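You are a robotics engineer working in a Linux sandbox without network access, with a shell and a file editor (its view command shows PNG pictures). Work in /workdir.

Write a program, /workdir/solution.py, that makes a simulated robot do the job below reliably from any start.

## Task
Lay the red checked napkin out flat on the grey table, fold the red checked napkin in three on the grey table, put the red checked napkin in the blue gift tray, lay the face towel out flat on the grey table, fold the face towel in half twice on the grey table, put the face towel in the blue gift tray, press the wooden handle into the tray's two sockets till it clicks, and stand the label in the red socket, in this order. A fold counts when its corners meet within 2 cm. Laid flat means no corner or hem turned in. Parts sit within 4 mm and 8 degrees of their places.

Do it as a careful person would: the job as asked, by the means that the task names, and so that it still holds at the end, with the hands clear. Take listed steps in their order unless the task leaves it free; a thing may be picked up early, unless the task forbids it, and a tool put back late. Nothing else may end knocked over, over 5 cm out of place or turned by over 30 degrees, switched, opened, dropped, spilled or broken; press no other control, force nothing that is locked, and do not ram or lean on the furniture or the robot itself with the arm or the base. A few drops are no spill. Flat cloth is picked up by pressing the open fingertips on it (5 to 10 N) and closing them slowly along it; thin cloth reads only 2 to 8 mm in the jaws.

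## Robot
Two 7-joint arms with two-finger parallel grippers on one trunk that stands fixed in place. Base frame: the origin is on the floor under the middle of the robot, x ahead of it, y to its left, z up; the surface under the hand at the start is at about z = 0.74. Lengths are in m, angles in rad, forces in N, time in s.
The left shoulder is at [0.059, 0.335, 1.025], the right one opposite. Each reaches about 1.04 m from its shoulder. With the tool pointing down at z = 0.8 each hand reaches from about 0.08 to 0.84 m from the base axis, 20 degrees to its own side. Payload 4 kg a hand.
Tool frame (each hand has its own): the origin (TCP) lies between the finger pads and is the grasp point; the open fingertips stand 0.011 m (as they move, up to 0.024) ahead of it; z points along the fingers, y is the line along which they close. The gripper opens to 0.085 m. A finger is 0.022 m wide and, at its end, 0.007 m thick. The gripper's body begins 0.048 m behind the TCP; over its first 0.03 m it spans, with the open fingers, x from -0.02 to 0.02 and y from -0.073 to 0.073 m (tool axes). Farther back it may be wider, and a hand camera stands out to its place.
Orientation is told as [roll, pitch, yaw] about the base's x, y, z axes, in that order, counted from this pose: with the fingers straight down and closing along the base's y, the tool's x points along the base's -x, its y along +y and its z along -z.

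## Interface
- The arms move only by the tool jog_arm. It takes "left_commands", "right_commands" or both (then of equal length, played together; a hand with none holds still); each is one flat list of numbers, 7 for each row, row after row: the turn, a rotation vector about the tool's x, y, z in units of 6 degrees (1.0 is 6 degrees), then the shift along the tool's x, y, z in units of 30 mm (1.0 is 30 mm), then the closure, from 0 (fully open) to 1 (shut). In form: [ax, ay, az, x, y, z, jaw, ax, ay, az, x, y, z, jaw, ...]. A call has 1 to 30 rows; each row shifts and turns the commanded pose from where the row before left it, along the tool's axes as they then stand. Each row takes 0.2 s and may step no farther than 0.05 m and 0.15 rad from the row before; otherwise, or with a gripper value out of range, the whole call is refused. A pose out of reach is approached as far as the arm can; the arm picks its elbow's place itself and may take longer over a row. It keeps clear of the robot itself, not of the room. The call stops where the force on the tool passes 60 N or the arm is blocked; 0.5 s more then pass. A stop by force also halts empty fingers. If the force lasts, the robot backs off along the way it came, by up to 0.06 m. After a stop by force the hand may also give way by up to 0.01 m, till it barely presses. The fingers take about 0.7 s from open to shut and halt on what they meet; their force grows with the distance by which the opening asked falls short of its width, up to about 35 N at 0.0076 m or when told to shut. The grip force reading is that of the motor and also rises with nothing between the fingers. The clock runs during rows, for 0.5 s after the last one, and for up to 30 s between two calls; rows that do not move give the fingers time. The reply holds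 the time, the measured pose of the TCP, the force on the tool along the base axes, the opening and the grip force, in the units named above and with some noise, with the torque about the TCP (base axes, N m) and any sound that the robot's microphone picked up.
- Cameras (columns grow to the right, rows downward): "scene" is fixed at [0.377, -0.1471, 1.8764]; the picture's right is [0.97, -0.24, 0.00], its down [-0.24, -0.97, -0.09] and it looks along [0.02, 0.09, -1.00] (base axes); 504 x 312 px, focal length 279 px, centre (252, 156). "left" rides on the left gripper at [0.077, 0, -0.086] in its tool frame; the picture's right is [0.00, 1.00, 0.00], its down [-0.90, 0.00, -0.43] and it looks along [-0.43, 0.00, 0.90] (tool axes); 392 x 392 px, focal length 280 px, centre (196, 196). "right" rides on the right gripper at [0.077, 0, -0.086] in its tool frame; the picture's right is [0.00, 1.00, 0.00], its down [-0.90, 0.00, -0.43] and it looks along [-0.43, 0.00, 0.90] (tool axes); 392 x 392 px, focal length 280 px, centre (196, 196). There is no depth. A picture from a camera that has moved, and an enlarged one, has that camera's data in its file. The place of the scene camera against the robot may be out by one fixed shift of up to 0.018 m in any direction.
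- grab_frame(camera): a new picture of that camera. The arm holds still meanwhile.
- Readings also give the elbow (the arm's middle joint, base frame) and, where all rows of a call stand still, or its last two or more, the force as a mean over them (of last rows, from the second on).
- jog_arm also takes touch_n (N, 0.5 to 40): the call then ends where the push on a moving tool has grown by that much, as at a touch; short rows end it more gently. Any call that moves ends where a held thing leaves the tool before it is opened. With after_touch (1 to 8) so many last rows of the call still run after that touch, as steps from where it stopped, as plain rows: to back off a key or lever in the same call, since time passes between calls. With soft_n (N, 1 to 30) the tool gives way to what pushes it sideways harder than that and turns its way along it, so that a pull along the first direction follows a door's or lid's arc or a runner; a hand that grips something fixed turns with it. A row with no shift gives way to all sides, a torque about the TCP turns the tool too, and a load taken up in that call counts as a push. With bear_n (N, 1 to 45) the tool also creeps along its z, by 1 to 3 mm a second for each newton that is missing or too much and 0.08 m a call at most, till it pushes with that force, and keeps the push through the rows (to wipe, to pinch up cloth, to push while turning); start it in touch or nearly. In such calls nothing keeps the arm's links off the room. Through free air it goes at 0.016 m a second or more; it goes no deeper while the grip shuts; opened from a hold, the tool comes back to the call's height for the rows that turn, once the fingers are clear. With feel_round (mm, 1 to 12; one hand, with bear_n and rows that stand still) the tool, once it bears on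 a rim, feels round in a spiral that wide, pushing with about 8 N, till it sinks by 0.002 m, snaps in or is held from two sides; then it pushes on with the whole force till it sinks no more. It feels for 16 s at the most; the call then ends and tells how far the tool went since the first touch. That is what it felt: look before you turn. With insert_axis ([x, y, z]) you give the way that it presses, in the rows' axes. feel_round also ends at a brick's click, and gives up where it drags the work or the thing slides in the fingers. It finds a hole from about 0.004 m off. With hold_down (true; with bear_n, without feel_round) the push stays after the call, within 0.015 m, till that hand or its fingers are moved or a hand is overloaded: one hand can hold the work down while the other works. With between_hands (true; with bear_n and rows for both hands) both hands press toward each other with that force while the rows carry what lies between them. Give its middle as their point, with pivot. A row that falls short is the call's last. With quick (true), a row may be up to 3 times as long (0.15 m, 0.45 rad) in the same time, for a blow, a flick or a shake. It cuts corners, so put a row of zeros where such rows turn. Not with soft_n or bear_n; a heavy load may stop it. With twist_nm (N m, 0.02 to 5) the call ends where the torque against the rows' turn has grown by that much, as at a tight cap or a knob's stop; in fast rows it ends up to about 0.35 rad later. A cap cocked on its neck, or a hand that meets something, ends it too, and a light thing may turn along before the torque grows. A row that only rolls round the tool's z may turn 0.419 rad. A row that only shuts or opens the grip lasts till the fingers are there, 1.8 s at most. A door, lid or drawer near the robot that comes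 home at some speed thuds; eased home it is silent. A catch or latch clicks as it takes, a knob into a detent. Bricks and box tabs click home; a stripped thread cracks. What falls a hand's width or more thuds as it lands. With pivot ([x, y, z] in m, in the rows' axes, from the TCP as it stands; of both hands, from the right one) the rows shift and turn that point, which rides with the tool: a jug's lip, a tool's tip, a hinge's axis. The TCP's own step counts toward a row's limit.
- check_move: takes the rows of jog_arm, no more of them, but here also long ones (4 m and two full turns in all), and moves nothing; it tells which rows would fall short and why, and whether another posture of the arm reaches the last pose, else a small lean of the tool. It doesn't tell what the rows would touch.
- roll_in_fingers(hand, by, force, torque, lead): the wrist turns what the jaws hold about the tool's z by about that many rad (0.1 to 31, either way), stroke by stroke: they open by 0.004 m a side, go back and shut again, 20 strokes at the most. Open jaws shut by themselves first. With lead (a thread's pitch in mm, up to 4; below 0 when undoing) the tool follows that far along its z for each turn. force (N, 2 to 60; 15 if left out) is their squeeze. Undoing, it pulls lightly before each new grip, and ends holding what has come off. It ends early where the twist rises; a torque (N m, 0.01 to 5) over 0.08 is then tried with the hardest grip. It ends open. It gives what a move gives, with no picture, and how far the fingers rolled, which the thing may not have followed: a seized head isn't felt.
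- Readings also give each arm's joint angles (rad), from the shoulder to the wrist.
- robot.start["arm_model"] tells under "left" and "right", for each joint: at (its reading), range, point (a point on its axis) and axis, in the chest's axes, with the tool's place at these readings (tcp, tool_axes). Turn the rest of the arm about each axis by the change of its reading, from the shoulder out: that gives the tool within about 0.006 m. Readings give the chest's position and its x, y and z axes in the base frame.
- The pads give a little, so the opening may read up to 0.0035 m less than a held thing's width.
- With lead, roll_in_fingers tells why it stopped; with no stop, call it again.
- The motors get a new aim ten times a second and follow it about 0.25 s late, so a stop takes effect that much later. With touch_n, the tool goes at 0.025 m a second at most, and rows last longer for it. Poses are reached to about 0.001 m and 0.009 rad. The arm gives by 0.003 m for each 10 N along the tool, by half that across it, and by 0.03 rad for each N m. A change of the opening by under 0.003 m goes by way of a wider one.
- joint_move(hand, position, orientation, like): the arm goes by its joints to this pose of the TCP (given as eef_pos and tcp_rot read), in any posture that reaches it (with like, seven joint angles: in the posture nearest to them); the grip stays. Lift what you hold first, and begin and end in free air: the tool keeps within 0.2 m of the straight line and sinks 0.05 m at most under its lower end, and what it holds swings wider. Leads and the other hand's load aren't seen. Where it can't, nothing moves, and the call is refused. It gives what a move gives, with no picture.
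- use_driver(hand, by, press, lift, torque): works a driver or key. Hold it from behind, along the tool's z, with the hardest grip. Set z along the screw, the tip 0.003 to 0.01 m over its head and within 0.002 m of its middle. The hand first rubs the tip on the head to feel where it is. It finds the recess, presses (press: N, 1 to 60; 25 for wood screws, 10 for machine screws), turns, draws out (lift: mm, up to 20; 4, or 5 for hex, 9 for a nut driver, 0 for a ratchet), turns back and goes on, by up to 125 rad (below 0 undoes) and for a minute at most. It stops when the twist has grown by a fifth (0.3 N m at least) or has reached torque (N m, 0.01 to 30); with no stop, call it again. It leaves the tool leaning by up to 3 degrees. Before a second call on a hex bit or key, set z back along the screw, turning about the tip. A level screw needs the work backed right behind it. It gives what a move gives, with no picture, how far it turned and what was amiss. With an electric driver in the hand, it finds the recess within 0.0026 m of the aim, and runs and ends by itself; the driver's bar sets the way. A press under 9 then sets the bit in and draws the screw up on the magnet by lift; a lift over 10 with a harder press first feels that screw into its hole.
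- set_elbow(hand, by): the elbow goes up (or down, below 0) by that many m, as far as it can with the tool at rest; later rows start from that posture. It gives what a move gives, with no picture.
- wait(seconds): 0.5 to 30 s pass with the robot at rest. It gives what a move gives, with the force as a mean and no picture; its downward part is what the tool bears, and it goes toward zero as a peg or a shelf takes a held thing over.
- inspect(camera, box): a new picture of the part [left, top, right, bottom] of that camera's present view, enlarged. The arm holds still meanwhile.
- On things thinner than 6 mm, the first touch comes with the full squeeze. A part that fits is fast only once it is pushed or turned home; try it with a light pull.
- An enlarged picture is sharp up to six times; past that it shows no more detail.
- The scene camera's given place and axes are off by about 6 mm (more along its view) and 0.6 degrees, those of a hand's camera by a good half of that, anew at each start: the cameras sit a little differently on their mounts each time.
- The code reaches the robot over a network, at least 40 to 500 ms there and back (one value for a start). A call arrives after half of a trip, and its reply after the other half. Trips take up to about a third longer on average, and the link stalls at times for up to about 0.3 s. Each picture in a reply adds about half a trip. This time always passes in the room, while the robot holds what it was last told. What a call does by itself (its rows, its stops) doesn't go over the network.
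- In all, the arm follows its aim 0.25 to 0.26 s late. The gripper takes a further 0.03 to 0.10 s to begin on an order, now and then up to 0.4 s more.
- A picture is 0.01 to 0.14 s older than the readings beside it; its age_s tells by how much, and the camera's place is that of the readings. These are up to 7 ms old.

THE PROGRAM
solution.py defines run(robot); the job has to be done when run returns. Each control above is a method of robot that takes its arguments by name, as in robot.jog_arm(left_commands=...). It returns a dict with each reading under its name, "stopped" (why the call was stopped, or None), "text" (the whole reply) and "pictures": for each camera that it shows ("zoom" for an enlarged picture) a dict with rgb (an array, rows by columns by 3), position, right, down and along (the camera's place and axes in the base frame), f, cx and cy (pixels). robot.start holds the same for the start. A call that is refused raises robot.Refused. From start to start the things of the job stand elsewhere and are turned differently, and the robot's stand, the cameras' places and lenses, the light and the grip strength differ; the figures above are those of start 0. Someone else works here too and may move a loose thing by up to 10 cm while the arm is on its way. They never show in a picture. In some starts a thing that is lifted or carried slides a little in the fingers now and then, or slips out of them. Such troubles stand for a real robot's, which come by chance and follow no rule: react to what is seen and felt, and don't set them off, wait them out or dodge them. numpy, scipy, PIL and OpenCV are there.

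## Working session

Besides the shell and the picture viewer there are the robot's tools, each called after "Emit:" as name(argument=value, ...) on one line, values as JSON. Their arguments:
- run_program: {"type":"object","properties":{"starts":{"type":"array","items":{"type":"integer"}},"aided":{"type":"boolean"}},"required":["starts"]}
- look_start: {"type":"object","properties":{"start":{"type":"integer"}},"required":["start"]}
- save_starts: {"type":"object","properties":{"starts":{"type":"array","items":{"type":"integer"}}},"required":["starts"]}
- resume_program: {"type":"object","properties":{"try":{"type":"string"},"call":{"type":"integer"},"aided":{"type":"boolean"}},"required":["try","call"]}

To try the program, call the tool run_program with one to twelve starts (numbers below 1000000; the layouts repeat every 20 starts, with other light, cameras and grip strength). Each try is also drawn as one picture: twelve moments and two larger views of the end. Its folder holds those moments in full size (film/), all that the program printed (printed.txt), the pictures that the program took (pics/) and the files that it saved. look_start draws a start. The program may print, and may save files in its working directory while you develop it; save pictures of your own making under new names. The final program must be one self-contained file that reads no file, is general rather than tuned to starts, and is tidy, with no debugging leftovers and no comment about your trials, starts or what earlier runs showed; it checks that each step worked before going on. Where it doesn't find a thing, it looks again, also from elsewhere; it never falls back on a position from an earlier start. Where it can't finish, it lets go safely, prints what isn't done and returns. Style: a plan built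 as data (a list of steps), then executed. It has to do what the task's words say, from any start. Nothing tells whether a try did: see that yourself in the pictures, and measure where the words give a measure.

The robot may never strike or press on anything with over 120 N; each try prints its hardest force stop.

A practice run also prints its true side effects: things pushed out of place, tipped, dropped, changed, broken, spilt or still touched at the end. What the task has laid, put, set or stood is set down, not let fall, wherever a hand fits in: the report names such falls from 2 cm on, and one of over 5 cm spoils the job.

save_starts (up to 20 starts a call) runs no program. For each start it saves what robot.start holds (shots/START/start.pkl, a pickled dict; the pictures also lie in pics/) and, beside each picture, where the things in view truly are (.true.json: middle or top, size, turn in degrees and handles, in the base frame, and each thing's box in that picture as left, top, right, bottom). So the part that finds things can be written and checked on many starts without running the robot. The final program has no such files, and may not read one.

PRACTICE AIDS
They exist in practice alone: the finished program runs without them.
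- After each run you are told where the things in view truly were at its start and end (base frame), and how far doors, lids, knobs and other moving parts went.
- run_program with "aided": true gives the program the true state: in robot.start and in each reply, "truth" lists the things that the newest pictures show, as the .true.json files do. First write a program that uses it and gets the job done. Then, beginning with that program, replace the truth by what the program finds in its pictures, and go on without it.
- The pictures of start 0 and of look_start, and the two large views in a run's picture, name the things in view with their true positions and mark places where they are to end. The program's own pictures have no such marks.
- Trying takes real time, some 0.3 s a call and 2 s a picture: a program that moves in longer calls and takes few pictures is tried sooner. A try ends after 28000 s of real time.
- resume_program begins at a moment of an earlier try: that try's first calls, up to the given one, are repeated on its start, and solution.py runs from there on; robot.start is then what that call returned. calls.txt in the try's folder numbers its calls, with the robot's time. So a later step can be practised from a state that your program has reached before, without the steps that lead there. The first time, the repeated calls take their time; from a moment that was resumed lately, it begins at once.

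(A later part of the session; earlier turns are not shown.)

View /workdir/tmp/scenes0.png

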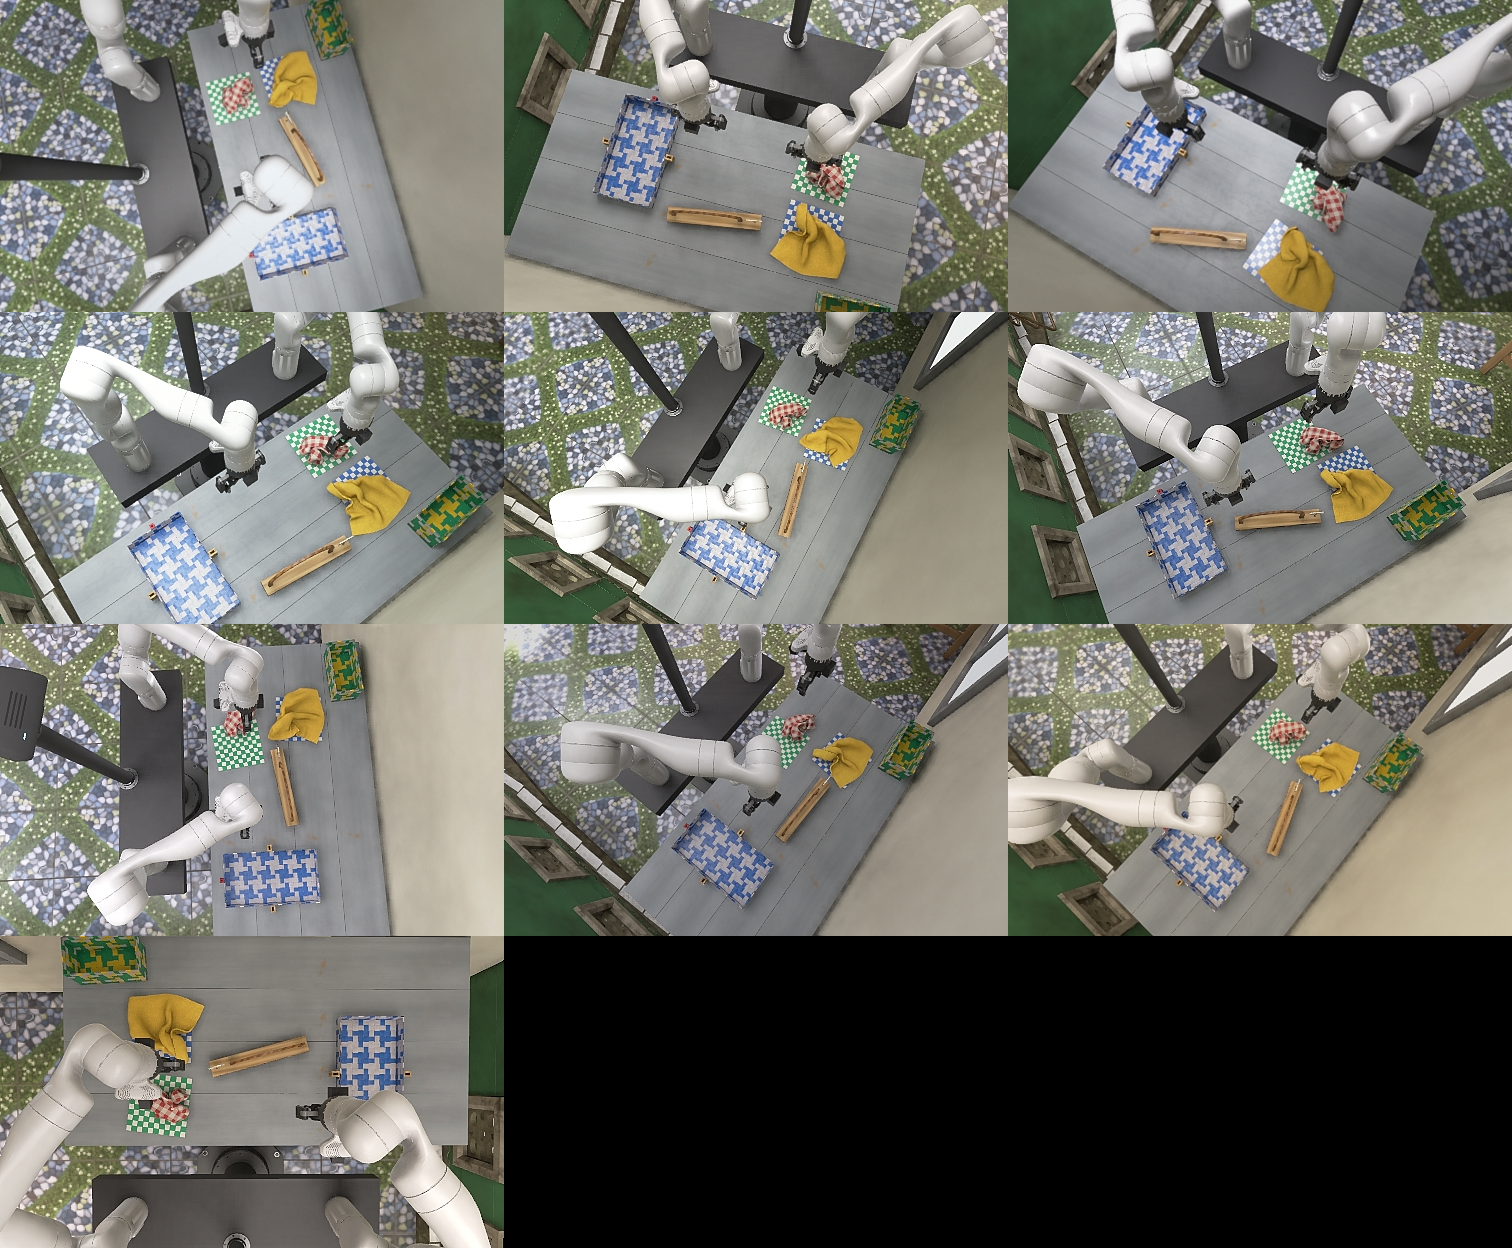

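View /workdir/tmp/scenes1.png

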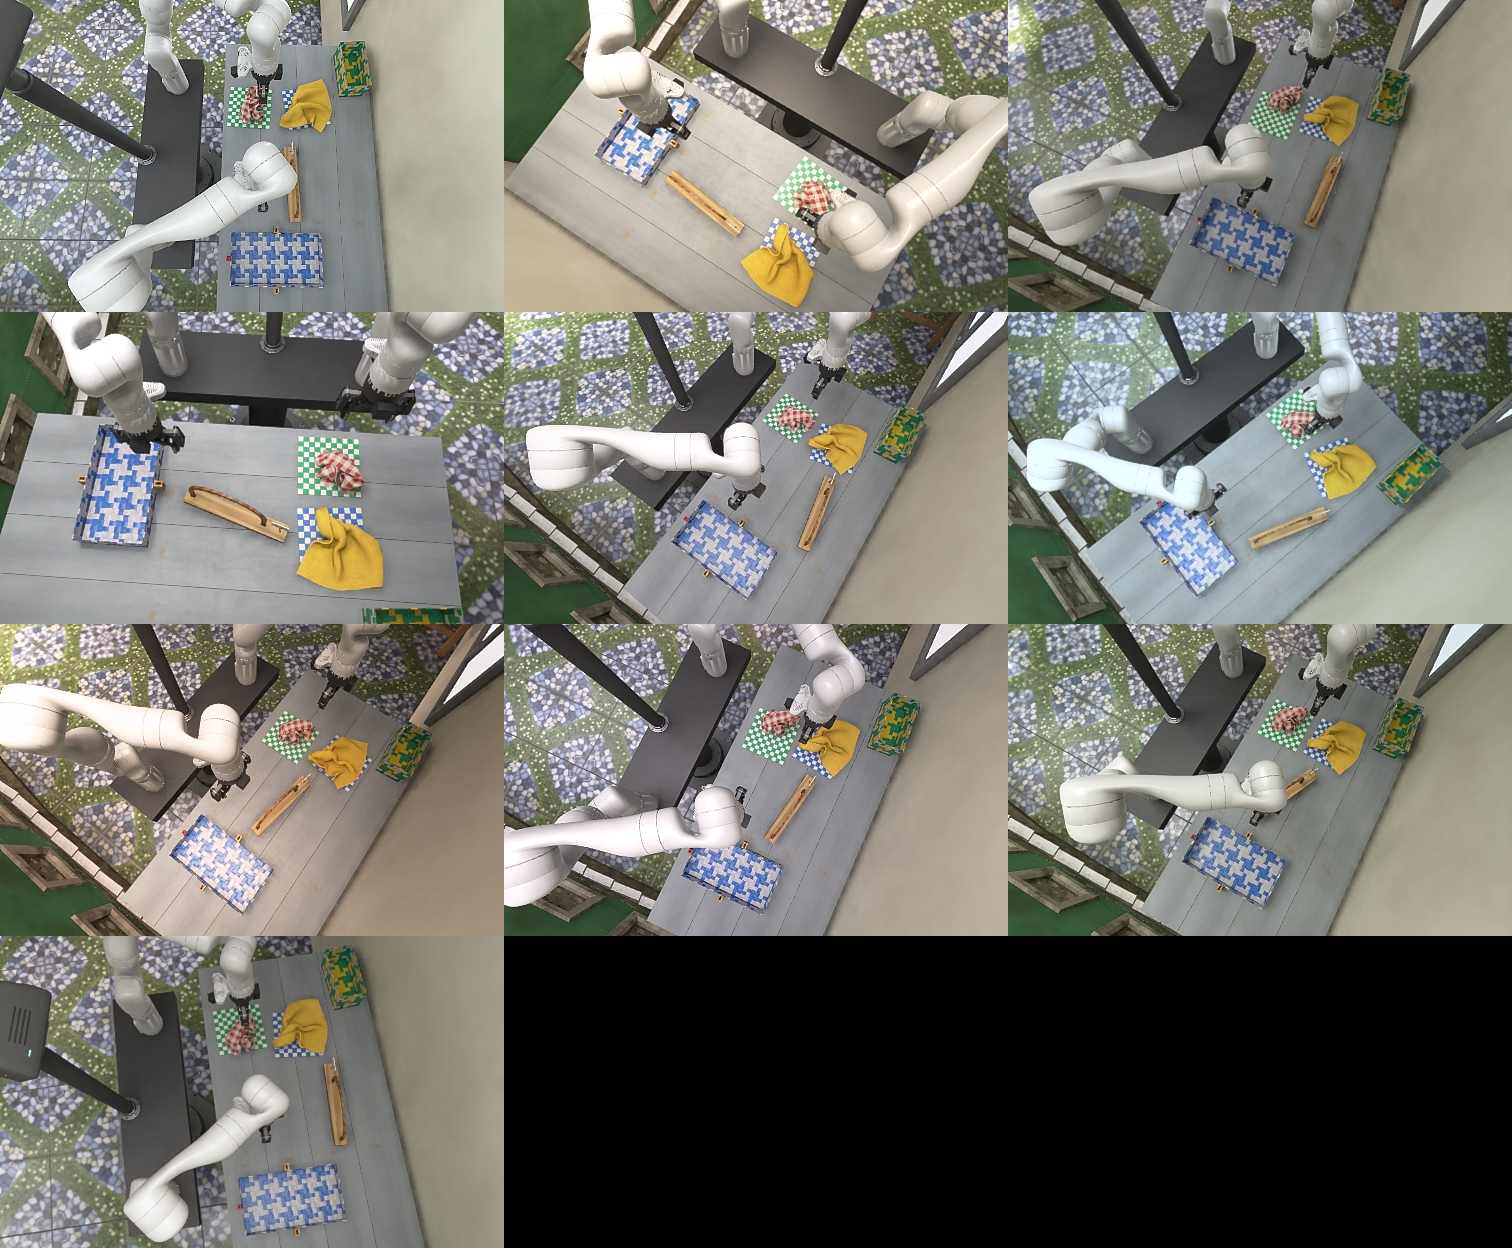

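```bash
cd /workdir; python3 -c "
import json,pickle
rows={}
for i in range(20):
    t=json.load(open(f'shots/{i}/pics/000_scene.true.json'))['things']
    for th in t:
        rows.setdefault(th['name'],[]).append((i,{k:v for k,v in th.items() if k not in('name','box')}))
for n,r in rows.items():
    print(n)
    for i,d in r: print('  ',i,' '.join(str(v) for v in d.values()))
for i in range(20):
    d=pickle.load(open(f'shots/{i}/start.pkl','rb'))
    p=d['pictures']
    print(i,d['left_eef_pos'],d['right_eef_pos'],d['chest position'],p['scene']['position'],p['scene']['f'],p['left']['f'],p['right']['f'])
"
```

```text
red checked napkin
   0 [0.412, 0.218, 0.767] [[0.465, 0.173, 0.745], [0.479, 0.267, 0.779], [0.362, 0.267, 0.744], [0.366, 0.149, 0.744]] 0.809
   1 [0.41, 0.22, 0.767] [[0.486, 0.265, 0.758], [0.374, 0.273, 0.744], [0.34, 0.19, 0.744], [0.431, 0.154, 0.752]] 0.804
   2 [0.416, 0.217, 0.766] [[0.441, 0.159, 0.756], [0.493, 0.268, 0.797], [0.356, 0.258, 0.749], [0.375, 0.148, 0.747]] 0.809
   3 [0.412, 0.22, 0.768] [[0.485, 0.278, 0.776], [0.369, 0.267, 0.744], [0.34, 0.194, 0.745], [0.427, 0.147, 0.749]] 0.81
   4 [0.412, 0.219, 0.768] [[0.488, 0.262, 0.795], [0.357, 0.258, 0.744], [0.354, 0.166, 0.744], [0.435, 0.153, 0.746]] 0.822
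   5 [0.413, 0.225, 0.768] [[0.478, 0.29, 0.788], [0.359, 0.258, 0.744], [0.359, 0.17, 0.75], [0.434, 0.151, 0.75]] 0.815
   6 [0.411, 0.219, 0.767] [[0.485, 0.268, 0.785], [0.362, 0.262, 0.741], [0.354, 0.164, 0.746], [0.429, 0.153, 0.75]] 0.806
   7 [0.401, 0.225, 0.764] [[0.472, 0.279, 0.741], [0.398, 0.295, 0.761], [0.363, 0.163, 0.744], [0.442, 0.159, 0.758]] 0.805
   8 [0.41, 0.219, 0.767] [[0.443, 0.166, 0.761], [0.474, 0.282, 0.777], [0.352, 0.257, 0.751], [0.377, 0.15, 0.748]] 0.801
   9 [0.409, 0.225, 0.765] [[0.475, 0.277, 0.744], [0.411, 0.294, 0.773], [0.357, 0.166, 0.748], [0.432, 0.151, 0.749]] 0.803
   10 [0.405, 0.227, 0.764] [[0.476, 0.315, 0.748], [0.394, 0.325, 0.75], [0.356, 0.159, 0.748], [0.436, 0.155, 0.757]] 0.805
   11 [0.412, 0.22, 0.769] [[0.495, 0.263, 0.79], [0.358, 0.264, 0.744], [0.36, 0.163, 0.745], [0.432, 0.142, 0.759]] 0.812
   12 [0.412, 0.22, 0.766] [[0.474, 0.29, 0.777], [0.365, 0.263, 0.741], [0.339, 0.195, 0.747], [0.434, 0.15, 0.747]] 0.799
   13 [0.414, 0.22, 0.769] [[0.482, 0.267, 0.744], [0.37, 0.271, 0.753], [0.336, 0.182, 0.744], [0.434, 0.15, 0.757]] 0.822
   14 [0.419, 0.216, 0.768] [[0.509, 0.241, 0.797], [0.366, 0.269, 0.746], [0.369, 0.151, 0.744], [0.512, 0.209, 0.741]] 0.811
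   15 [0.41, 0.221, 0.769] [[0.479, 0.284, 0.791], [0.372, 0.268, 0.744], [0.336, 0.189, 0.744], [0.442, 0.16, 0.758]] 0.811
   16 [0.412, 0.22, 0.766] [[0.495, 0.223, 0.744], [0.477, 0.278, 0.773], [0.363, 0.266, 0.744], [0.373, 0.153, 0.748]] 0.8
   17 [0.412, 0.218, 0.77] [[0.49, 0.255, 0.795], [0.361, 0.263, 0.744], [0.345, 0.182, 0.747], [0.432, 0.156, 0.748]] 0.823
   18 [0.407, 0.22, 0.768] [[0.447, 0.168, 0.758], [0.465, 0.284, 0.787], [0.356, 0.267, 0.744], [0.366, 0.148, 0.744]] 0.812
   19 [0.41, 0.222, 0.767] [[0.46, 0.296, 0.77], [0.359, 0.258, 0.744], [0.35, 0.183, 0.744], [0.437, 0.152, 0.748]] 0.803
grey table
   0 [0.605, -0.1, 0.74] [1.28, 0.65] -90.0
   1 [0.605, -0.1, 0.74] [1.28, 0.65] -90.0
   2 [0.605, -0.1, 0.74] [1.28, 0.65] -90.0
   3 [0.605, -0.1, 0.74] [1.28, 0.65] -90.0
   4 [0.605, -0.1, 0.74] [1.28, 0.65] -90.0
   5 [0.605, -0.1, 0.74] [1.28, 0.65] -90.0
   6 [0.605, -0.1, 0.74] [1.28, 0.65] -90.0
   7 [0.605, -0.1, 0.74] [1.28, 0.65] -90.0
   8 [0.605, -0.1, 0.74] [1.28, 0.65] -90.0
   9 [0.605, -0.1, 0.74] [1.28, 0.65] -90.0
   10 [0.605, -0.1, 0.74] [1.28, 0.65] -90.0
   11 [0.605, -0.1, 0.74] [1.28, 0.65] -90.0
   12 [0.605, -0.1, 0.74] [1.28, 0.65] -90.0
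   13 [0.605, -0.1, 0.74] [1.28, 0.65] -90.0
   14 [0.605, -0.1, 0.74] [1.28, 0.65] -90.0
   15 [0.605, -0.1, 0.74] [1.28, 0.65] -90.0
   16 [0.605, -0.1, 0.74] [1.28, 0.65] -90.0
   17 [0.605, -0.1, 0.74] [1.28, 0.65] -90.0
   18 [0.605, -0.1, 0.74] [1.28, 0.65] -90.0
   19 [0.605, -0.1, 0.74] [1.28, 0.65] -90.0
blue gift tray
   0 [0.5, -0.415, 0.743] [0.182, 0.34] -90.0
   1 [0.5, -0.415, 0.743] [0.182, 0.34] -90.0
   2 [0.5, -0.415, 0.743] [0.182, 0.34] -90.0
   3 [0.5, -0.415, 0.743] [0.182, 0.34] -90.0
   4 [0.5, -0.415, 0.743] [0.182, 0.34] -90.0
   5 [0.5, -0.415, 0.743] [0.182, 0.34] -90.0
   6 [0.5, -0.415, 0.743] [0.182, 0.34] -90.0
   7 [0.5, -0.415, 0.743] [0.182, 0.34] -90.0
   8 [0.5, -0.415, 0.743] [0.182, 0.34] -90.0
   9 [0.5, -0.415, 0.743] [0.182, 0.34] -90.0
   10 [0.5, -0.415, 0.743] [0.182, 0.34] -90.0
   11 [0.5, -0.415, 0.743] [0.182, 0.34] -90.0
   12 [0.5, -0.415, 0.743] [0.182, 0.34] -90.0
   13 [0.5, -0.415, 0.743] [0.182, 0.34] -90.0
   14 [0.5, -0.415, 0.743] [0.182, 0.34] -90.0
   15 [0.5, -0.415, 0.743] [0.182, 0.34] -90.0
   16 [0.5, -0.415, 0.743] [0.182, 0.34] -90.0
   17 [0.5, -0.415, 0.743] [0.182, 0.34] -90.0
   18 [0.5, -0.415, 0.743] [0.182, 0.34] -90.0
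   19 [0.5, -0.415, 0.743] [0.182, 0.34] -90.0
face towel
   0 [0.636, 0.221, 0.76] [[0.738, 0.332, 0.757], [0.635, 0.331, 0.746], [0.535, 0.151, 0.753], [0.718, 0.106, 0.743]] 0.801
   1 [0.636, 0.224, 0.761] [[0.739, 0.332, 0.752], [0.622, 0.332, 0.749], [0.537, 0.158, 0.751], [0.719, 0.104, 0.743]] 0.803
   2 [0.637, 0.221, 0.759] [[0.736, 0.331, 0.754], [0.619, 0.331, 0.747], [0.541, 0.148, 0.753], [0.721, 0.105, 0.746]] 0.803
   3 [0.638, 0.22, 0.76] [[0.737, 0.332, 0.744], [0.721, 0.369, 0.743], [0.53, 0.17, 0.759], [0.718, 0.106, 0.743]] 0.802
   4 [0.636, 0.223, 0.76] [[0.737, 0.332, 0.754], [0.683, 0.354, 0.748], [0.522, 0.136, 0.759], [0.706, 0.112, 0.746]] 0.803
   5 [0.636, 0.222, 0.76] [[0.72, 0.372, 0.743], [0.617, 0.333, 0.751], [0.537, 0.154, 0.759], [0.724, 0.105, 0.743]] 0.801
   6 [0.637, 0.22, 0.759] [[0.738, 0.331, 0.754], [0.609, 0.32, 0.748], [0.525, 0.132, 0.762], [0.721, 0.106, 0.743]] 0.803
   7 [0.636, 0.224, 0.762] [[0.738, 0.331, 0.754], [0.634, 0.332, 0.745], [0.538, 0.157, 0.75], [0.716, 0.104, 0.743]] 0.804
   8 [0.633, 0.223, 0.759] [[0.717, 0.368, 0.743], [0.637, 0.343, 0.743], [0.532, 0.147, 0.755], [0.693, 0.114, 0.743]] 0.802
   9 [0.636, 0.224, 0.762] [[0.74, 0.33, 0.756], [0.622, 0.333, 0.75], [0.538, 0.156, 0.751], [0.715, 0.103, 0.743]] 0.803
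   10 [0.636, 0.223, 0.759] [[0.737, 0.333, 0.745], [0.722, 0.371, 0.743], [0.523, 0.136, 0.758], [0.706, 0.112, 0.743]] 0.803
   11 [0.636, 0.224, 0.762] [[0.74, 0.332, 0.754], [0.623, 0.332, 0.751], [0.537, 0.157, 0.751], [0.717, 0.104, 0.743]] 0.803
   12 [0.635, 0.224, 0.761] [[0.737, 0.332, 0.753], [0.62, 0.333, 0.747], [0.536, 0.158, 0.751], [0.718, 0.104, 0.743]] 0.803
   13 [0.635, 0.224, 0.761] [[0.736, 0.332, 0.752], [0.62, 0.333, 0.748], [0.536, 0.158, 0.751], [0.718, 0.104, 0.744]] 0.803
   14 [0.636, 0.22, 0.761] [[0.733, 0.333, 0.755], [0.615, 0.327, 0.746], [0.543, 0.141, 0.765], [0.728, 0.106, 0.743]] 0.804
   15 [0.635, 0.224, 0.762] [[0.738, 0.331, 0.754], [0.62, 0.332, 0.749], [0.537, 0.157, 0.75], [0.717, 0.104, 0.743]] 0.803
   16 [0.631, 0.221, 0.759] [[0.708, 0.37, 0.743], [0.604, 0.331, 0.748], [0.532, 0.145, 0.758], [0.709, 0.109, 0.743]] 0.803
   17 [0.635, 0.224, 0.761] [[0.737, 0.332, 0.753], [0.619, 0.333, 0.748], [0.537, 0.158, 0.751], [0.717, 0.104, 0.746]] 0.803
   18 [0.635, 0.224, 0.762] [[0.738, 0.332, 0.753], [0.62, 0.334, 0.751], [0.537, 0.157, 0.751], [0.716, 0.105, 0.743]] 0.803
   19 [0.635, 0.224, 0.761] [[0.736, 0.332, 0.753], [0.62, 0.333, 0.747], [0.536, 0.158, 0.751], [0.718, 0.104, 0.746]] 0.803
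label
   0 [0.584, 0.062, 0.79] [0.05, 0.005, 0.09] -76.0 2 [0.744, 0.836]
   1 [0.631, 0.026, 0.79] [0.05, 0.005, 0.09] -80.0 2 [0.744, 0.836]
   2 [0.664, 0.01, 0.79] [0.05, 0.005, 0.09] -66.0 2 [0.744, 0.836]
   3 [0.722, 0.054, 0.79] [0.05, 0.005, 0.09] -98.0 2 [0.744, 0.836]
   4 [0.588, 0.031, 0.79] [0.05, 0.005, 0.09] -76.0 2 [0.744, 0.836]
   5 [0.663, 0.043, 0.79] [0.05, 0.005, 0.09] -114.0 2 [0.744, 0.836]
   6 [0.555, 0.065, 0.79] [0.05, 0.005, 0.09] -82.0 2 [0.744, 0.836]
   7 [0.648, 0.065, 0.79] [0.05, 0.005, 0.09] -92.0 2 [0.744, 0.836]
   8 [0.602, 0.057, 0.79] [0.05, 0.005, 0.09] -70.0 2 [0.744, 0.836]
   9 [0.52, 0.059, 0.79] [0.05, 0.005, 0.09] -75.0 2 [0.744, 0.836]
   10 [0.565, 0.017, 0.79] [0.05, 0.005, 0.09] -86.0 2 [0.744, 0.836]
   11 [0.628, 0.027, 0.79] [0.05, 0.005, 0.09] -95.0 2 [0.744, 0.836]
   12 [0.728, 0.026, 0.79] [0.05, 0.005, 0.09] -92.0 2 [0.744, 0.836]
   13 [0.607, 0.05, 0.79] [0.05, 0.005, 0.09] -109.0 2 [0.744, 0.836]
   14 [0.701, 0.039, 0.79] [0.05, 0.005, 0.09] -80.0 2 [0.744, 0.836]
   15 [0.74, 0.037, 0.79] [0.05, 0.005, 0.09] -107.0 2 [0.744, 0.836]
   16 [0.577, 0.041, 0.79] [0.05, 0.005, 0.09] -99.0 2 [0.744, 0.836]
   17 [0.631, 0.038, 0.79] [0.05, 0.005, 0.09] -100.0 2 [0.744, 0.836]
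   18 [0.607, 0.035, 0.79] [0.05, 0.005, 0.09] -115.0 2 [0.744, 0.836]
   19 [0.732, 0.036, 0.79] [0.05, 0.005, 0.09] -93.0 2 [0.744, 0.836]
tray handle
   0 [0.62, -0.093, 0.819] [0.235, 0.007, 0.147] -76.0 3 [0.745, 0.892]
   1 [0.655, -0.131, 0.819] [0.235, 0.007, 0.147] -80.0 3 [0.745, 0.892]
   2 [0.725, -0.136, 0.819] [0.235, 0.007, 0.147] -66.0 3 [0.745, 0.892]
   3 [0.698, -0.103, 0.819] [0.235, 0.007, 0.147] -98.0 3 [0.745, 0.892]
   4 [0.623, -0.124, 0.819] [0.235, 0.007, 0.147] -76.0 3 [0.745, 0.892]
   5 [0.597, -0.102, 0.819] [0.235, 0.007, 0.147] -114.0 3 [0.745, 0.892]
   6 [0.575, -0.092, 0.819] [0.235, 0.007, 0.147] -82.0 3 [0.745, 0.892]
   7 [0.638, -0.094, 0.819] [0.235, 0.007, 0.147] -92.0 3 [0.745, 0.892]
   8 [0.654, -0.093, 0.819] [0.235, 0.007, 0.147] -70.0 3 [0.745, 0.892]
   9 [0.559, -0.095, 0.819] [0.235, 0.007, 0.147] -75.0 3 [0.745, 0.892]
   10 [0.572, -0.142, 0.819] [0.235, 0.007, 0.147] -86.0 3 [0.745, 0.892]
   11 [0.611, -0.131, 0.819] [0.235, 0.007, 0.147] -95.0 3 [0.745, 0.892]
   12 [0.719, -0.133, 0.819] [0.235, 0.007, 0.147] -92.0 3 [0.745, 0.892]
   13 [0.553, -0.099, 0.819] [0.235, 0.007, 0.147] -109.0 3 [0.745, 0.892]
   14 [0.726, -0.118, 0.819] [0.235, 0.007, 0.147] -80.0 3 [0.745, 0.892]
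   15 [0.691, -0.114, 0.819] [0.235, 0.007, 0.147] -107.0 3 [0.745, 0.892]
   16 [0.55, -0.116, 0.819] [0.235, 0.007, 0.147] -99.0 3 [0.745, 0.892]
   17 [0.602, -0.119, 0.819] [0.235, 0.007, 0.147] -100.0 3 [0.745, 0.892]
   18 [0.537, -0.108, 0.819] [0.235, 0.007, 0.147] -115.0 3 [0.745, 0.892]
   19 [0.72, -0.122, 0.819] [0.235, 0.007, 0.147] -93.0 3 [0.745, 0.892]
woven table mat
   0 [0.394, 0.215, 0.741] [0.19, 0.19, 0.003] -89.0 0 [0.74, 0.743]
   0 [0.631, 0.247, 0.741] [0.19, 0.19, 0.003] -86.0 0 [0.74, 0.743]
   1 [0.403, 0.22, 0.741] [0.19, 0.19, 0.003] -96.0 0 [0.74, 0.743]
   1 [0.625, 0.217, 0.741] [0.19, 0.19, 0.003] -93.0 0 [0.74, 0.743]
   2 [0.387, 0.156, 0.741] [0.19, 0.19, 0.003] -88.0 0 [0.74, 0.743]
   2 [0.649, 0.163, 0.741] [0.19, 0.19, 0.003] -98.0 0 [0.74, 0.743]
   3 [0.624, 0.253, 0.741] [0.19, 0.19, 0.003] -88.0 0 [0.74, 0.743]
   3 [0.396, 0.236, 0.741] [0.19, 0.19, 0.003] -95.0 0 [0.74, 0.743]
   4 [0.398, 0.238, 0.741] [0.19, 0.19, 0.003] -82.0 0 [0.74, 0.743]
   4 [0.648, 0.201, 0.741] [0.19, 0.19, 0.003] -81.0 0 [0.74, 0.743]
   5 [0.383, 0.155, 0.741] [0.19, 0.19, 0.003] -89.0 0 [0.74, 0.743]
   5 [0.595, 0.257, 0.741] [0.19, 0.19, 0.003] -91.0 0 [0.74, 0.743]
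   6 [0.396, 0.118, 0.741] [0.19, 0.19, 0.003] -82.0 0 [0.74, 0.743]
   6 [0.654, 0.216, 0.741] [0.19, 0.19, 0.003] -93.0 0 [0.74, 0.743]
   7 [0.387, 0.127, 0.741] [0.19, 0.19, 0.003] -90.0 0 [0.74, 0.743]
   7 [0.651, 0.221, 0.741] [0.19, 0.19, 0.003] -98.0 0 [0.74, 0.743]
   8 [0.401, 0.2, 0.741] [0.19, 0.19, 0.003] -88.0 0 [0.74, 0.743]
   8 [0.661, 0.234, 0.741] [0.19, 0.19, 0.003] -92.0 0 [0.74, 0.743]
   9 [0.403, 0.247, 0.741] [0.19, 0.19, 0.003] -97.0 0 [0.74, 0.743]
   9 [0.633, 0.237, 0.741] [0.19, 0.19, 0.003] -92.0 0 [0.74, 0.743]
   10 [0.389, 0.226, 0.741] [0.19, 0.19, 0.003] -94.0 0 [0.74, 0.743]
   10 [0.643, 0.23, 0.741] [0.19, 0.19, 0.003] -81.0 0 [0.74, 0.743]
   11 [0.393, 0.189, 0.741] [0.19, 0.19, 0.003] -97.0 0 [0.74, 0.743]
   11 [0.618, 0.228, 0.741] [0.19, 0.19, 0.003] -86.0 0 [0.74, 0.743]
   12 [0.621, 0.204, 0.741] [0.19, 0.19, 0.003] -85.0 0 [0.74, 0.743]
   12 [0.402, 0.135, 0.741] [0.19, 0.19, 0.003] -89.0 0 [0.74, 0.743]
   13 [0.393, 0.195, 0.741] [0.19, 0.19, 0.003] -89.0 0 [0.74, 0.743]
   13 [0.62, 0.202, 0.741] [0.19, 0.19, 0.003] -85.0 0 [0.74, 0.743]
   14 [0.402, 0.222, 0.741] [0.19, 0.19, 0.003] -93.0 0 [0.74, 0.743]
   14 [0.649, 0.208, 0.741] [0.19, 0.19, 0.003] -77.0 0 [0.74, 0.743]
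   15 [0.634, 0.209, 0.741] [0.19, 0.19, 0.003] -108.0 0 [0.74, 0.743]
   15 [0.386, 0.228, 0.741] [0.19, 0.19, 0.003] -92.0 0 [0.74, 0.743]
   16 [0.411, 0.194, 0.741] [0.19, 0.19, 0.003] -89.0 0 [0.74, 0.743]
   16 [0.662, 0.226, 0.741] [0.19, 0.19, 0.003] -94.0 0 [0.74, 0.743]
   17 [0.406, 0.152, 0.741] [0.19, 0.19, 0.003] -89.0 0 [0.74, 0.743]
   17 [0.628, 0.195, 0.741] [0.19, 0.19, 0.003] -97.0 0 [0.74, 0.743]
   18 [0.407, 0.2, 0.741] [0.19, 0.19, 0.003] -89.0 0 [0.74, 0.743]
   18 [0.631, 0.213, 0.741] [0.19, 0.19, 0.003] -92.0 0 [0.74, 0.743]
   19 [0.407, 0.258, 0.741] [0.19, 0.19, 0.003] -88.0 0 [0.74, 0.743]
   19 [0.634, 0.204, 0.741] [0.19, 0.19, 0.003] -96.0 0 [0.74, 0.743]
trimmings holder
   0 [0.617, -0.069, 0.752] [0.313, 0.05, 0.024] -76.0 0 [0.74, 0.764]
   1 [0.654, -0.107, 0.752] [0.313, 0.05, 0.024] -80.0 0 [0.74, 0.764]
   2 [0.719, -0.113, 0.752] [0.313, 0.05, 0.024] -66.0 0 [0.74, 0.764]
   3 [0.704, -0.079, 0.752] [0.313, 0.05, 0.024] -98.0 0 [0.74, 0.764]
   4 [0.62, -0.1, 0.752] [0.313, 0.05, 0.024] -76.0 0 [0.74, 0.764]
   5 [0.609, -0.081, 0.752] [0.313, 0.05, 0.024] -114.0 0 [0.74, 0.764]
   6 [0.575, -0.068, 0.752] [0.313, 0.05, 0.024] -82.0 0 [0.74, 0.764]
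   7 [0.642, -0.07, 0.752] [0.313, 0.05, 0.024] -92.0 0 [0.74, 0.764]
   8 [0.649, -0.069, 0.752] [0.313, 0.05, 0.024] -70.0 0 [0.74, 0.764]
   9 [0.556, -0.071, 0.752] [0.313, 0.05, 0.024] -75.0 0 [0.74, 0.764]
   10 [0.573, -0.117, 0.752] [0.313, 0.05, 0.024] -86.0 0 [0.74, 0.764]
   11 [0.616, -0.107, 0.752] [0.313, 0.05, 0.024] -95.0 0 [0.74, 0.764]
   12 [0.723, -0.109, 0.752] [0.313, 0.05, 0.024] -92.0 0 [0.74, 0.764]
   13 [0.564, -0.078, 0.752] [0.313, 0.05, 0.024] -109.0 0 [0.74, 0.764]
   14 [0.725, -0.094, 0.752] [0.313, 0.05, 0.024] -80.0 0 [0.74, 0.764]
   15 [0.701, -0.092, 0.752] [0.313, 0.05, 0.024] -107.0 0 [0.74, 0.764]
   16 [0.557, -0.093, 0.752] [0.313, 0.05, 0.024] -99.0 0 [0.74, 0.764]
   17 [0.609, -0.095, 0.752] [0.313, 0.05, 0.024] -100.0 0 [0.74, 0.764]
   18 [0.55, -0.087, 0.752] [0.313, 0.05, 0.024] -115.0 0 [0.74, 0.764]
   19 [0.724, -0.098, 0.752] [0.313, 0.05, 0.024] -93.0 0 [0.74, 0.764]
gift tray
   0 [0.492, -0.415, 0.769] [0.246, 0.37, 0.058] -90.0 0 [0.74, 0.797]
   1 [0.492, -0.415, 0.769] [0.246, 0.37, 0.058] -90.0 0 [0.74, 0.797]
   2 [0.492, -0.415, 0.769] [0.246, 0.37, 0.058] -90.0 0 [0.74, 0.797]
   3 [0.492, -0.415, 0.769] [0.246, 0.37, 0.058] -90.0 0 [0.74, 0.797]
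   4 [0.492, -0.415, 0.769] [0.246, 0.37, 0.058] -90.0 0 [0.74, 0.797]
   5 [0.492, -0.415, 0.769] [0.246, 0.37, 0.058] -90.0 0 [0.74, 0.797]
   6 [0.492, -0.415, 0.769] [0.246, 0.37, 0.058] -90.0 0 [0.74, 0.797]
   7 [0.492, -0.415, 0.769] [0.246, 0.37, 0.058] -90.0 0 [0.74, 0.797]
   8 [0.492, -0.415, 0.769] [0.246, 0.37, 0.058] -90.0 0 [0.74, 0.797]
   9 [0.492, -0.415, 0.769] [0.246, 0.37, 0.058] -90.0 0 [0.74, 0.797]
   10 [0.492, -0.415, 0.769] [0.246, 0.37, 0.058] -90.0 0 [0.74, 0.797]
   11 [0.492, -0.415, 0.769] [0.246, 0.37, 0.058] -90.0 0 [0.74, 0.797]
   12 [0.492, -0.415, 0.769] [0.246, 0.37, 0.058] -90.0 0 [0.74, 0.797]
   13 [0.492, -0.415, 0.769] [0.246, 0.37, 0.058] -90.0 0 [0.74, 0.797]
   14 [0.492, -0.415, 0.769] [0.246, 0.37, 0.058] -90.0 0 [0.74, 0.797]
   15 [0.492, -0.415, 0.769] [0.246, 0.37, 0.058] -90.0 0 [0.74, 0.797]
   16 [0.492, -0.415, 0.769] [0.246, 0.37, 0.058] -90.0 0 [0.74, 0.797]
   17 [0.492, -0.415, 0.769] [0.246, 0.37, 0.058] -90.0 0 [0.74, 0.797]
   18 [0.492, -0.415, 0.769] [0.246, 0.37, 0.058] -90.0 0 [0.74, 0.797]
   19 [0.492, -0.415, 0.769] [0.246, 0.37, 0.058] -90.0 0 [0.74, 0.797]
woven caddy
   9 [0.84, 0.39, 0.795] [0.214, 0.109, 0.11] -86.0 0 [0.74, 0.85]
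   12 [0.84, 0.39, 0.795] [0.214, 0.109, 0.11] -86.0 0 [0.74, 0.85]
   14 [0.84, 0.39, 0.795] [0.214, 0.109, 0.11] -86.0 0 [0.74, 0.85]
0 [0.4851, 0.2446, 1.0705] [0.4333, -0.1537, 1.1014] [0.0, -0.0001, 1.0249] [ 0.377  -0.1471  1.8764] 279.1 280.4 280.4
1 [0.44, 0.1337, 1.0599] [0.4221, -0.1831, 1.0647] [-0.0, -0.0, 1.0249] [0.7014 0.0236 2.1974] 428.6 280.4 280.4
2 [0.4386, 0.1384, 1.0906] [0.4797, -0.2558, 1.003] [0.0001, -0.0, 1.0247] [0.6685 0.0952 1.8321] 323.0 280.4 280.4
3 [0.5167, 0.1693, 1.0426] [0.4379, -0.1407, 1.0506] [-0.0, -0.0002, 1.0247] [ 0.8046 -0.3557  2.1413] 428.6 280.4 280.4
4 [0.4846, 0.246, 1.0777] [0.5001, -0.2123, 1.0155] [-0.0, 0.0, 1.0248] [ 0.5205 -0.2457  1.8607] 265.4 280.4 280.4
5 [0.4371, 0.1432, 1.0886] [0.5082, -0.1927, 1.0231] [0.0001, -0.0001, 1.0248] [ 0.7065 -0.2145  1.8266] 289.5 280.4 280.4
6 [0.4391, 0.1367, 1.0609] [0.4168, -0.1942, 1.0723] [0.0, 0.0002, 1.0248] [ 0.43   -0.2813  2.2139] 369.4 280.4 280.4
7 [0.4074, 0.213, 1.0838] [0.5093, -0.1896, 1.0436] [-0.0, -0.0, 1.0248] [ 0.6103 -0.3286  1.8269] 262.7 280.4 280.4
8 [0.4861, 0.2428, 1.0366] [0.4981, -0.2183, 1.0255] [-0.0001, 0.0002, 1.0247] [ 0.6088 -0.1689  1.8572] 265.0 280.4 280.4
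9 [0.5105, 0.1855, 1.012] [0.409, -0.21, 1.0834] [0.0001, 0.0, 1.0248] [ 0.4783 -0.0339  1.8775] 353.5 280.4 280.4
10 [0.43, 0.1625, 1.0684] [0.4288, -0.1663, 1.0977] [-0.0, 0.0001, 1.0249] [ 0.4072 -0.2482  1.8657] 269.5 280.4 280.4
11 [0.4976, 0.2183, 1.0602] [0.4811, -0.2526, 1.0536] [0.0001, -0.0001, 1.0247] [0.5588 0.0481 1.8635] 319.1 280.4 280.4
12 [0.4991, 0.2141, 0.9946] [0.4778, -0.2593, 1.0625] [-0.0001, 0.0, 1.0248] [ 0.5486 -0.3872  1.8202] 262.5 280.4 280.4
13 [0.4108, 0.2069, 1.0948] [0.4777, -0.259, 1.0119] [-0.0001, -0.0001, 1.0247] [ 0.8045 -0.0176  1.7985] 365.7 280.4 280.4
14 [0.4817, 0.2515, 0.9953] [0.4898, -0.2359, 1.0423] [-0.0001, 0.0, 1.0246] [ 0.6281 -0.3883  1.8046] 260.7 280.4 280.4
15 [0.5089, 0.1902, 1.0315] [0.4768, -0.2611, 1.0075] [-0.0, -0.0001, 1.0247] [ 0.6913 -0.2064  2.1962] 371.0 280.4 280.4
16 [0.4827, 0.2497, 1.05] [0.4165, -0.1951, 1.0991] [0.0001, 0.0001, 1.025] [ 0.5975 -0.3183  1.8328] 262.6 280.4 280.4
17 [0.5182, 0.1643, 1.0188] [0.4204, -0.1868, 1.0962] [-0.0, 0.0, 1.0248] [ 0.4634 -0.1396  1.878 ] 268.5 280.4 280.4
18 [0.5049, 0.2009, 1.0277] [0.5062, -0.1977, 1.0055] [0.0001, -0.0001, 1.0248] [ 0.54   -0.2912  1.8487] 264.2 280.4 280.4
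19 [0.4191, 0.1894, 1.0707] [0.4287, -0.1665, 1.0715] [-0.0001, -0.0001, 1.0248] [ 0.3855 -0.3374  2.2039] 390.0 280.4 280.4
```

View /workdir/runs/002_start1/pics/000_scene.png

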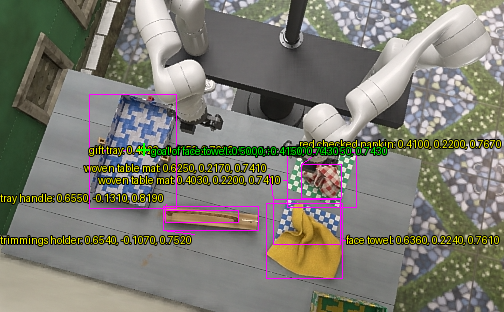

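```bash
cd /workdir; cat > lib0.py <<'EOF'
import numpy as np, pickle, time
from scipy.spatial.transform import Rotation as Rot
import cv2
R0 = np.diag([-1.0, 1.0, -1.0])
def rot(yaw=0.0, pitch=0.0, roll=0.0):
    return Rot.from_euler('xyz', [roll, pitch, yaw]).as_matrix() @ R0
class Bot:
    def __init__(s, robot):
        s.r = robot; s.last = robot.start; s.jaw = {}
        for h in ('left','right'):
            s.jaw[h] = 0.0 if s.last[h+'_opening']>0.08 else 1.0
        s.n=0
    def pos(s,h): return np.array(s.last[h+'_eef_pos'])
    def R(s,h): return Rot.from_euler('xyz', s.last[h+'_tcp_rot']).as_matrix() @ R0
    def keep(s, r):
        if 'left_eef_pos' in r: s.last = r
        return r
    def go(s, step=0.045, astep=0.14, n=None, kw={}, **targets):
        """targets: hand=(pos,R,jaw) or list of those (way points)"""
        T={h:(t if isinstance(t,list) else [t]) for h,t in targets.items()}
        cur={h:(s.pos(h),s.R(h),s.jaw[h]) for h in T}
        rows={h:[] for h in T}
        for k in range(len(next(iter(T.values())))):
            m=1; seg={}
            for h in T:
                p,R,j=T[h][k]; p0,Ra,j0=cur[h]
                p=p0 if p is None else np.array(p,float); R=Ra if R is None else R; j=j0 if j is None else j
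                rv=Rot.from_matrix(Ra.T@R).as_rotvec()
                m=max(m,int(np.ceil(np.linalg.norm(p-p0)/step)),int(np.ceil(np.linalg.norm(rv)/astep)))
                seg[h]=(p,R,j,rv)
            if n: m=max(m,n)
            for h in T:
                p,R,j,rv=seg[h]; p0,Ra,j0=cur[h]
                for i in range(m):
                    Ri=Ra@Rot.from_rotvec(rv*i/m).as_matrix()
                    rows[h].append(list(rv/m/np.radians(6))+list(Ri.T@(p-p0)/m/0.03)+[j0+(j-j0)*(i+1)/m if n else j])
                cur[h]=(p,R,j)
        N=len(next(iter(rows.values())))
        for a in range(0,N,30):
            r=s.keep(s.r.jog_arm(**{h+'_commands':[float(x) for row in rows[h][a:a+30] for x in row] for h in T},**kw))
            if r['stopped']: print('stopped',r['stopped']); break
        for h in T: s.jaw[h]=cur[h][2]
        return r
    def pic(s,cam,name=None,box=None):
        r=s.r.grab_frame(camera=cam) if box is None else s.r.inspect(camera=cam,box=box)
        s.keep(r)
        p=r['pictures'][cam if box is None else 'zoom']
        if name: pickle.dump((p,r.get('truth')),open(name+'.pkl','wb'))
        return p
def project(p,X):
    d=np.asarray(X,float)-p['position']
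    z=d@p['along']
    return np.stack([p['cx']+p['f']*(d@p['right'])/z,p['cy']+p['f']*(d@p['down'])/z],-1)
EOF
cat > body.py <<'EOF'
def run(robot):
    b=Bot(robot); t=time.time()
    print(robot.start.keys())
    r=b.go(left=([0.41,0.22,0.95],rot(0,0.44*0),0),right=([0.40,-0.40,1.0],rot(0),0))
    print(r['text'], r.keys(), r['pictures'].keys(), time.time()-t)
    b.pic('left','a'); b.pic('right','b'); print(time.time()-t)
    b.pic('left','c',[0,0,392,392]); print(time.time()-t)
    r=b.go(left=([0.64,0.22,0.97],rot(0),0),right=([0.36,-0.415,0.88],rot(0),0))
    print(r['text'], time.time()-t)
    b.pic('left','d'); b.pic('right','e')
    b.pic('right','e2',[130,50,260,180])
    r=b.go(left=([0.50,0.04,0.88],rot(0,-0.5),0),right=([0.5,-0.31,0.88],rot(0),0))
    print(r['text'], time.time()-t)
    b.pic('left','f'); b.pic('right','g')
    b.pic('right','g2',[130,100,260,230])
    r=b.go(left=([0.3,0.45,1.0],rot(0),0),right=([0.42,-0.11,0.92],rot(0.24,-0.6),0))
    b.pic('right','h')
    r=b.go(right=([0.3,-0.6,1.0],rot(0),0))
    print(r['text'], time.time()-t)
    b.pic('scene','i'); b.pic('scene','j',[180,30,380,230])
    print(time.time()-t)
EOF
cat lib0.py body.py > solution.py
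```

```text
(no output)
```

Emit:
run_program(starts=[0], aided=true)

```text
start 0: the program ran to its end; ended at 19 s after 17 calls; force stops 0; side effects: none; picture: runs/003_start0/film.png
truly, at the start (base frame, m): red checked napkin middle [0.412, 0.218, 0.767]; grey table top [0.605, -0.1, 0.74], turned -90.0 degrees; blue gift tray top [0.5, -0.415, 0.743], turned -90.0 degrees; face towel middle [0.636, 0.221, 0.76]; label middle [0.584, 0.062, 0.79], turned -76.0 degrees; tray handle middle [0.62, -0.093, 0.819], turned -76.0 degrees; woven table mat middle [0.394, 0.215, 0.741], turned -89.0 degrees; woven table mat middle [0.631, 0.247, 0.741], turned -86.0 degrees; trimmings holder middle [0.617, -0.069, 0.752], turned -76.0 degrees; gift tray middle [0.492, -0.415, 0.769], turned -90.0 degrees
truly, at the end (base frame, m): red checked napkin middle [0.412, 0.218, 0.767]; grey table top [0.605, -0.1, 0.74], turned -90.0 degrees; blue gift tray top [0.5, -0.415, 0.743], turned -90.0 degrees; face towel middle [0.636, 0.221, 0.76]; label middle [0.584, 0.062, 0.79], turned -76.0 degrees; tray handle middle [0.62, -0.093, 0.819], turned -76.0 degrees; woven table mat middle [0.394, 0.215, 0.741], turned -89.0 degrees; gift tray middle [0.492, -0.415, 0.769], turned -90.0 degrees
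2225, 0.9694]
left_tcp_rot: [0.0, 0.0, 0.0]
left_ft_force: [0.8, 0.8, -1.1]
left_wrist_torque: [-0.01, 0.01, 0.02]
left_opening: 0.0853
left_grasp_force: 0.1
left_joint angles: [0.007, 0.763, -0.393, 1.025, 0.272, 1.4, 2.796]
left_elbow: [0.3463, 0.3331, 1.333]
right_eef_pos: [0.3597, -0.417, 0.8803]
right_tcp_rot: [0.0, 0.0, 0.0]
right_ft_force: [-0.7, 0.1, -0.2]
right_wrist_torque: [0.01, -0.02, 0.0]
right_opening: 0.0852
right_grasp_force: 0.1
right_joint angles: [-1.103, 0.504, -1.105, 2.154, 0.616, 0.845, 2.758]
right_elbow: [0.1424, -0.5131, 1.3948]
left joints allow a turn about the tool's z of: [0.349, -6.283]
right joints allow a turn about the tool's z of: [6.283, -1.222]
chest position: [0.0, -0.0001, 1.0249]
chest axes: [[1.0, 0.0, 0.0], [0.0, 1.0, 0.0], [0.0, 0.0, 1.0]] 7.49920392036438
time: 7.6
left_eef_pos: [0.5008, 0.0444, 0.8806]
left_tcp_rot: [0.0, -0.503, 0.001]
left_ft_force: [-0.1, 0.2, -0.5]
left_wrist_torque: [-0.05, -0.01, 0.01]
left_opening: 0.0853
left_grasp_force: 0.0
left_joint angles: [0.815, 0.51, 0.058, 1.93, 0.785, 0.452, 1.696]
left_elbow: [0.2044, 0.1842, 1.3924]
right_eef_pos: [0.5017, -0.3114, 0.8804]
right_tcp_rot: [0.0, 0.003, 0.0]
right_ft_force: [0.1, 0.5, -1.1]
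right_wrist_torque: [-0.02, 0.03, 0.04]
right_opening: 0.0852
right_grasp_force: 0.1
right_joint angles: [-0.548, 0.712, -0.946, 1.747, 0.661, 1.038, 2.503]
right_elbow: [0.2873, -0.4804, 1.347]
left joints allow a turn about the tool's z of: [1.571, -6.283]
right joints allow a turn about the tool's z of: [6.283, -1.047]
chest position: [0.0, 0.0, 1.0249]
chest axes: [[1.0, 0.0001, 0.0], [-0.0001, 1.0, -0.0001], [0.0, 0.0001, 1.0]] 12.32394289970398
time: 19.0
left_eef_pos: [0.3036, 0.4458, 0.9958]
left_tcp_rot: [0.0, 0.002, -0.002]
left_ft_force: [0.1, -0.4, -0.4]
left_wrist_torque: [-0.02, -0.02, -0.01]
left_opening: 0.0853
left_grasp_force: 0.0
left_joint angles: [-1.525, 0.853, -1.997, 2.035, 0.754, 1.557, 2.478]
left_elbow: [0.0584, 0.6424, 1.3015]
right_eef_pos: [0.3038, -0.5996, 1.0001]
right_tcp_rot: [-0.002, -0.004, 0.004]
right_ft_force: [0.1, -0.5, -0.3]
right_wrist_torque: [0.0, -0.01, -0.02]
right_opening: 0.0852
right_grasp_force: 0.1
right_joint angles: [-1.728, 0.929, -1.831, 1.787, 0.89, 1.639, 2.972]
right_elbow: [-0.005, -0.6576, 1.2798]
right joints allow a turn about the tool's z of: [6.283, -0.349]
chest position: [0.0, -0.0001, 1.0249]
chest axes: [[1.0, 0.0, 0.0], [0.0, 1.0, 0.0], [0.0, 0.0, 1.0]] 28.97471308708191
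30.83171033859253
```

```bash
cd /workdir; ls -R runs | tail -70
```

```text
000_right.json
000_right.png
000_scene.json
000_scene.png

runs/003_start0:
a.pkl
b.pkl
c.pkl
calls.txt
d.pkl
e.pkl
e2.pkl
f.pkl
film
film.png
g.pkl
g2.pkl
h.pkl
i.pkl
j.pkl
pics
printed.txt
solution.py

runs/003_start0/film:
00_0s.png
01_0s.png
02_5s.png
03_5s.png
04_14s.png
05_14s.png
06_19s.png
07_19s.png
08_19s.png
09_19s.png
10_19s.png
11_19s.png

runs/003_start0/pics:
000_left.json
000_left.png
000_right.json
000_right.png
000_scene.json
000_scene.png
002_left.json
002_left.png
003_right.json
003_right.png
004_zoom.json
004_zoom.png
007_left.json
007_left.png
008_right.json
008_right.png
009_zoom.json
009_zoom.png
011_left.json
011_left.png
012_right.json
012_right.png
013_zoom.json
013_zoom.png
016_right.json
016_right.png
019_scene.json
019_scene.png
020_zoom.json
020_zoom.png
```

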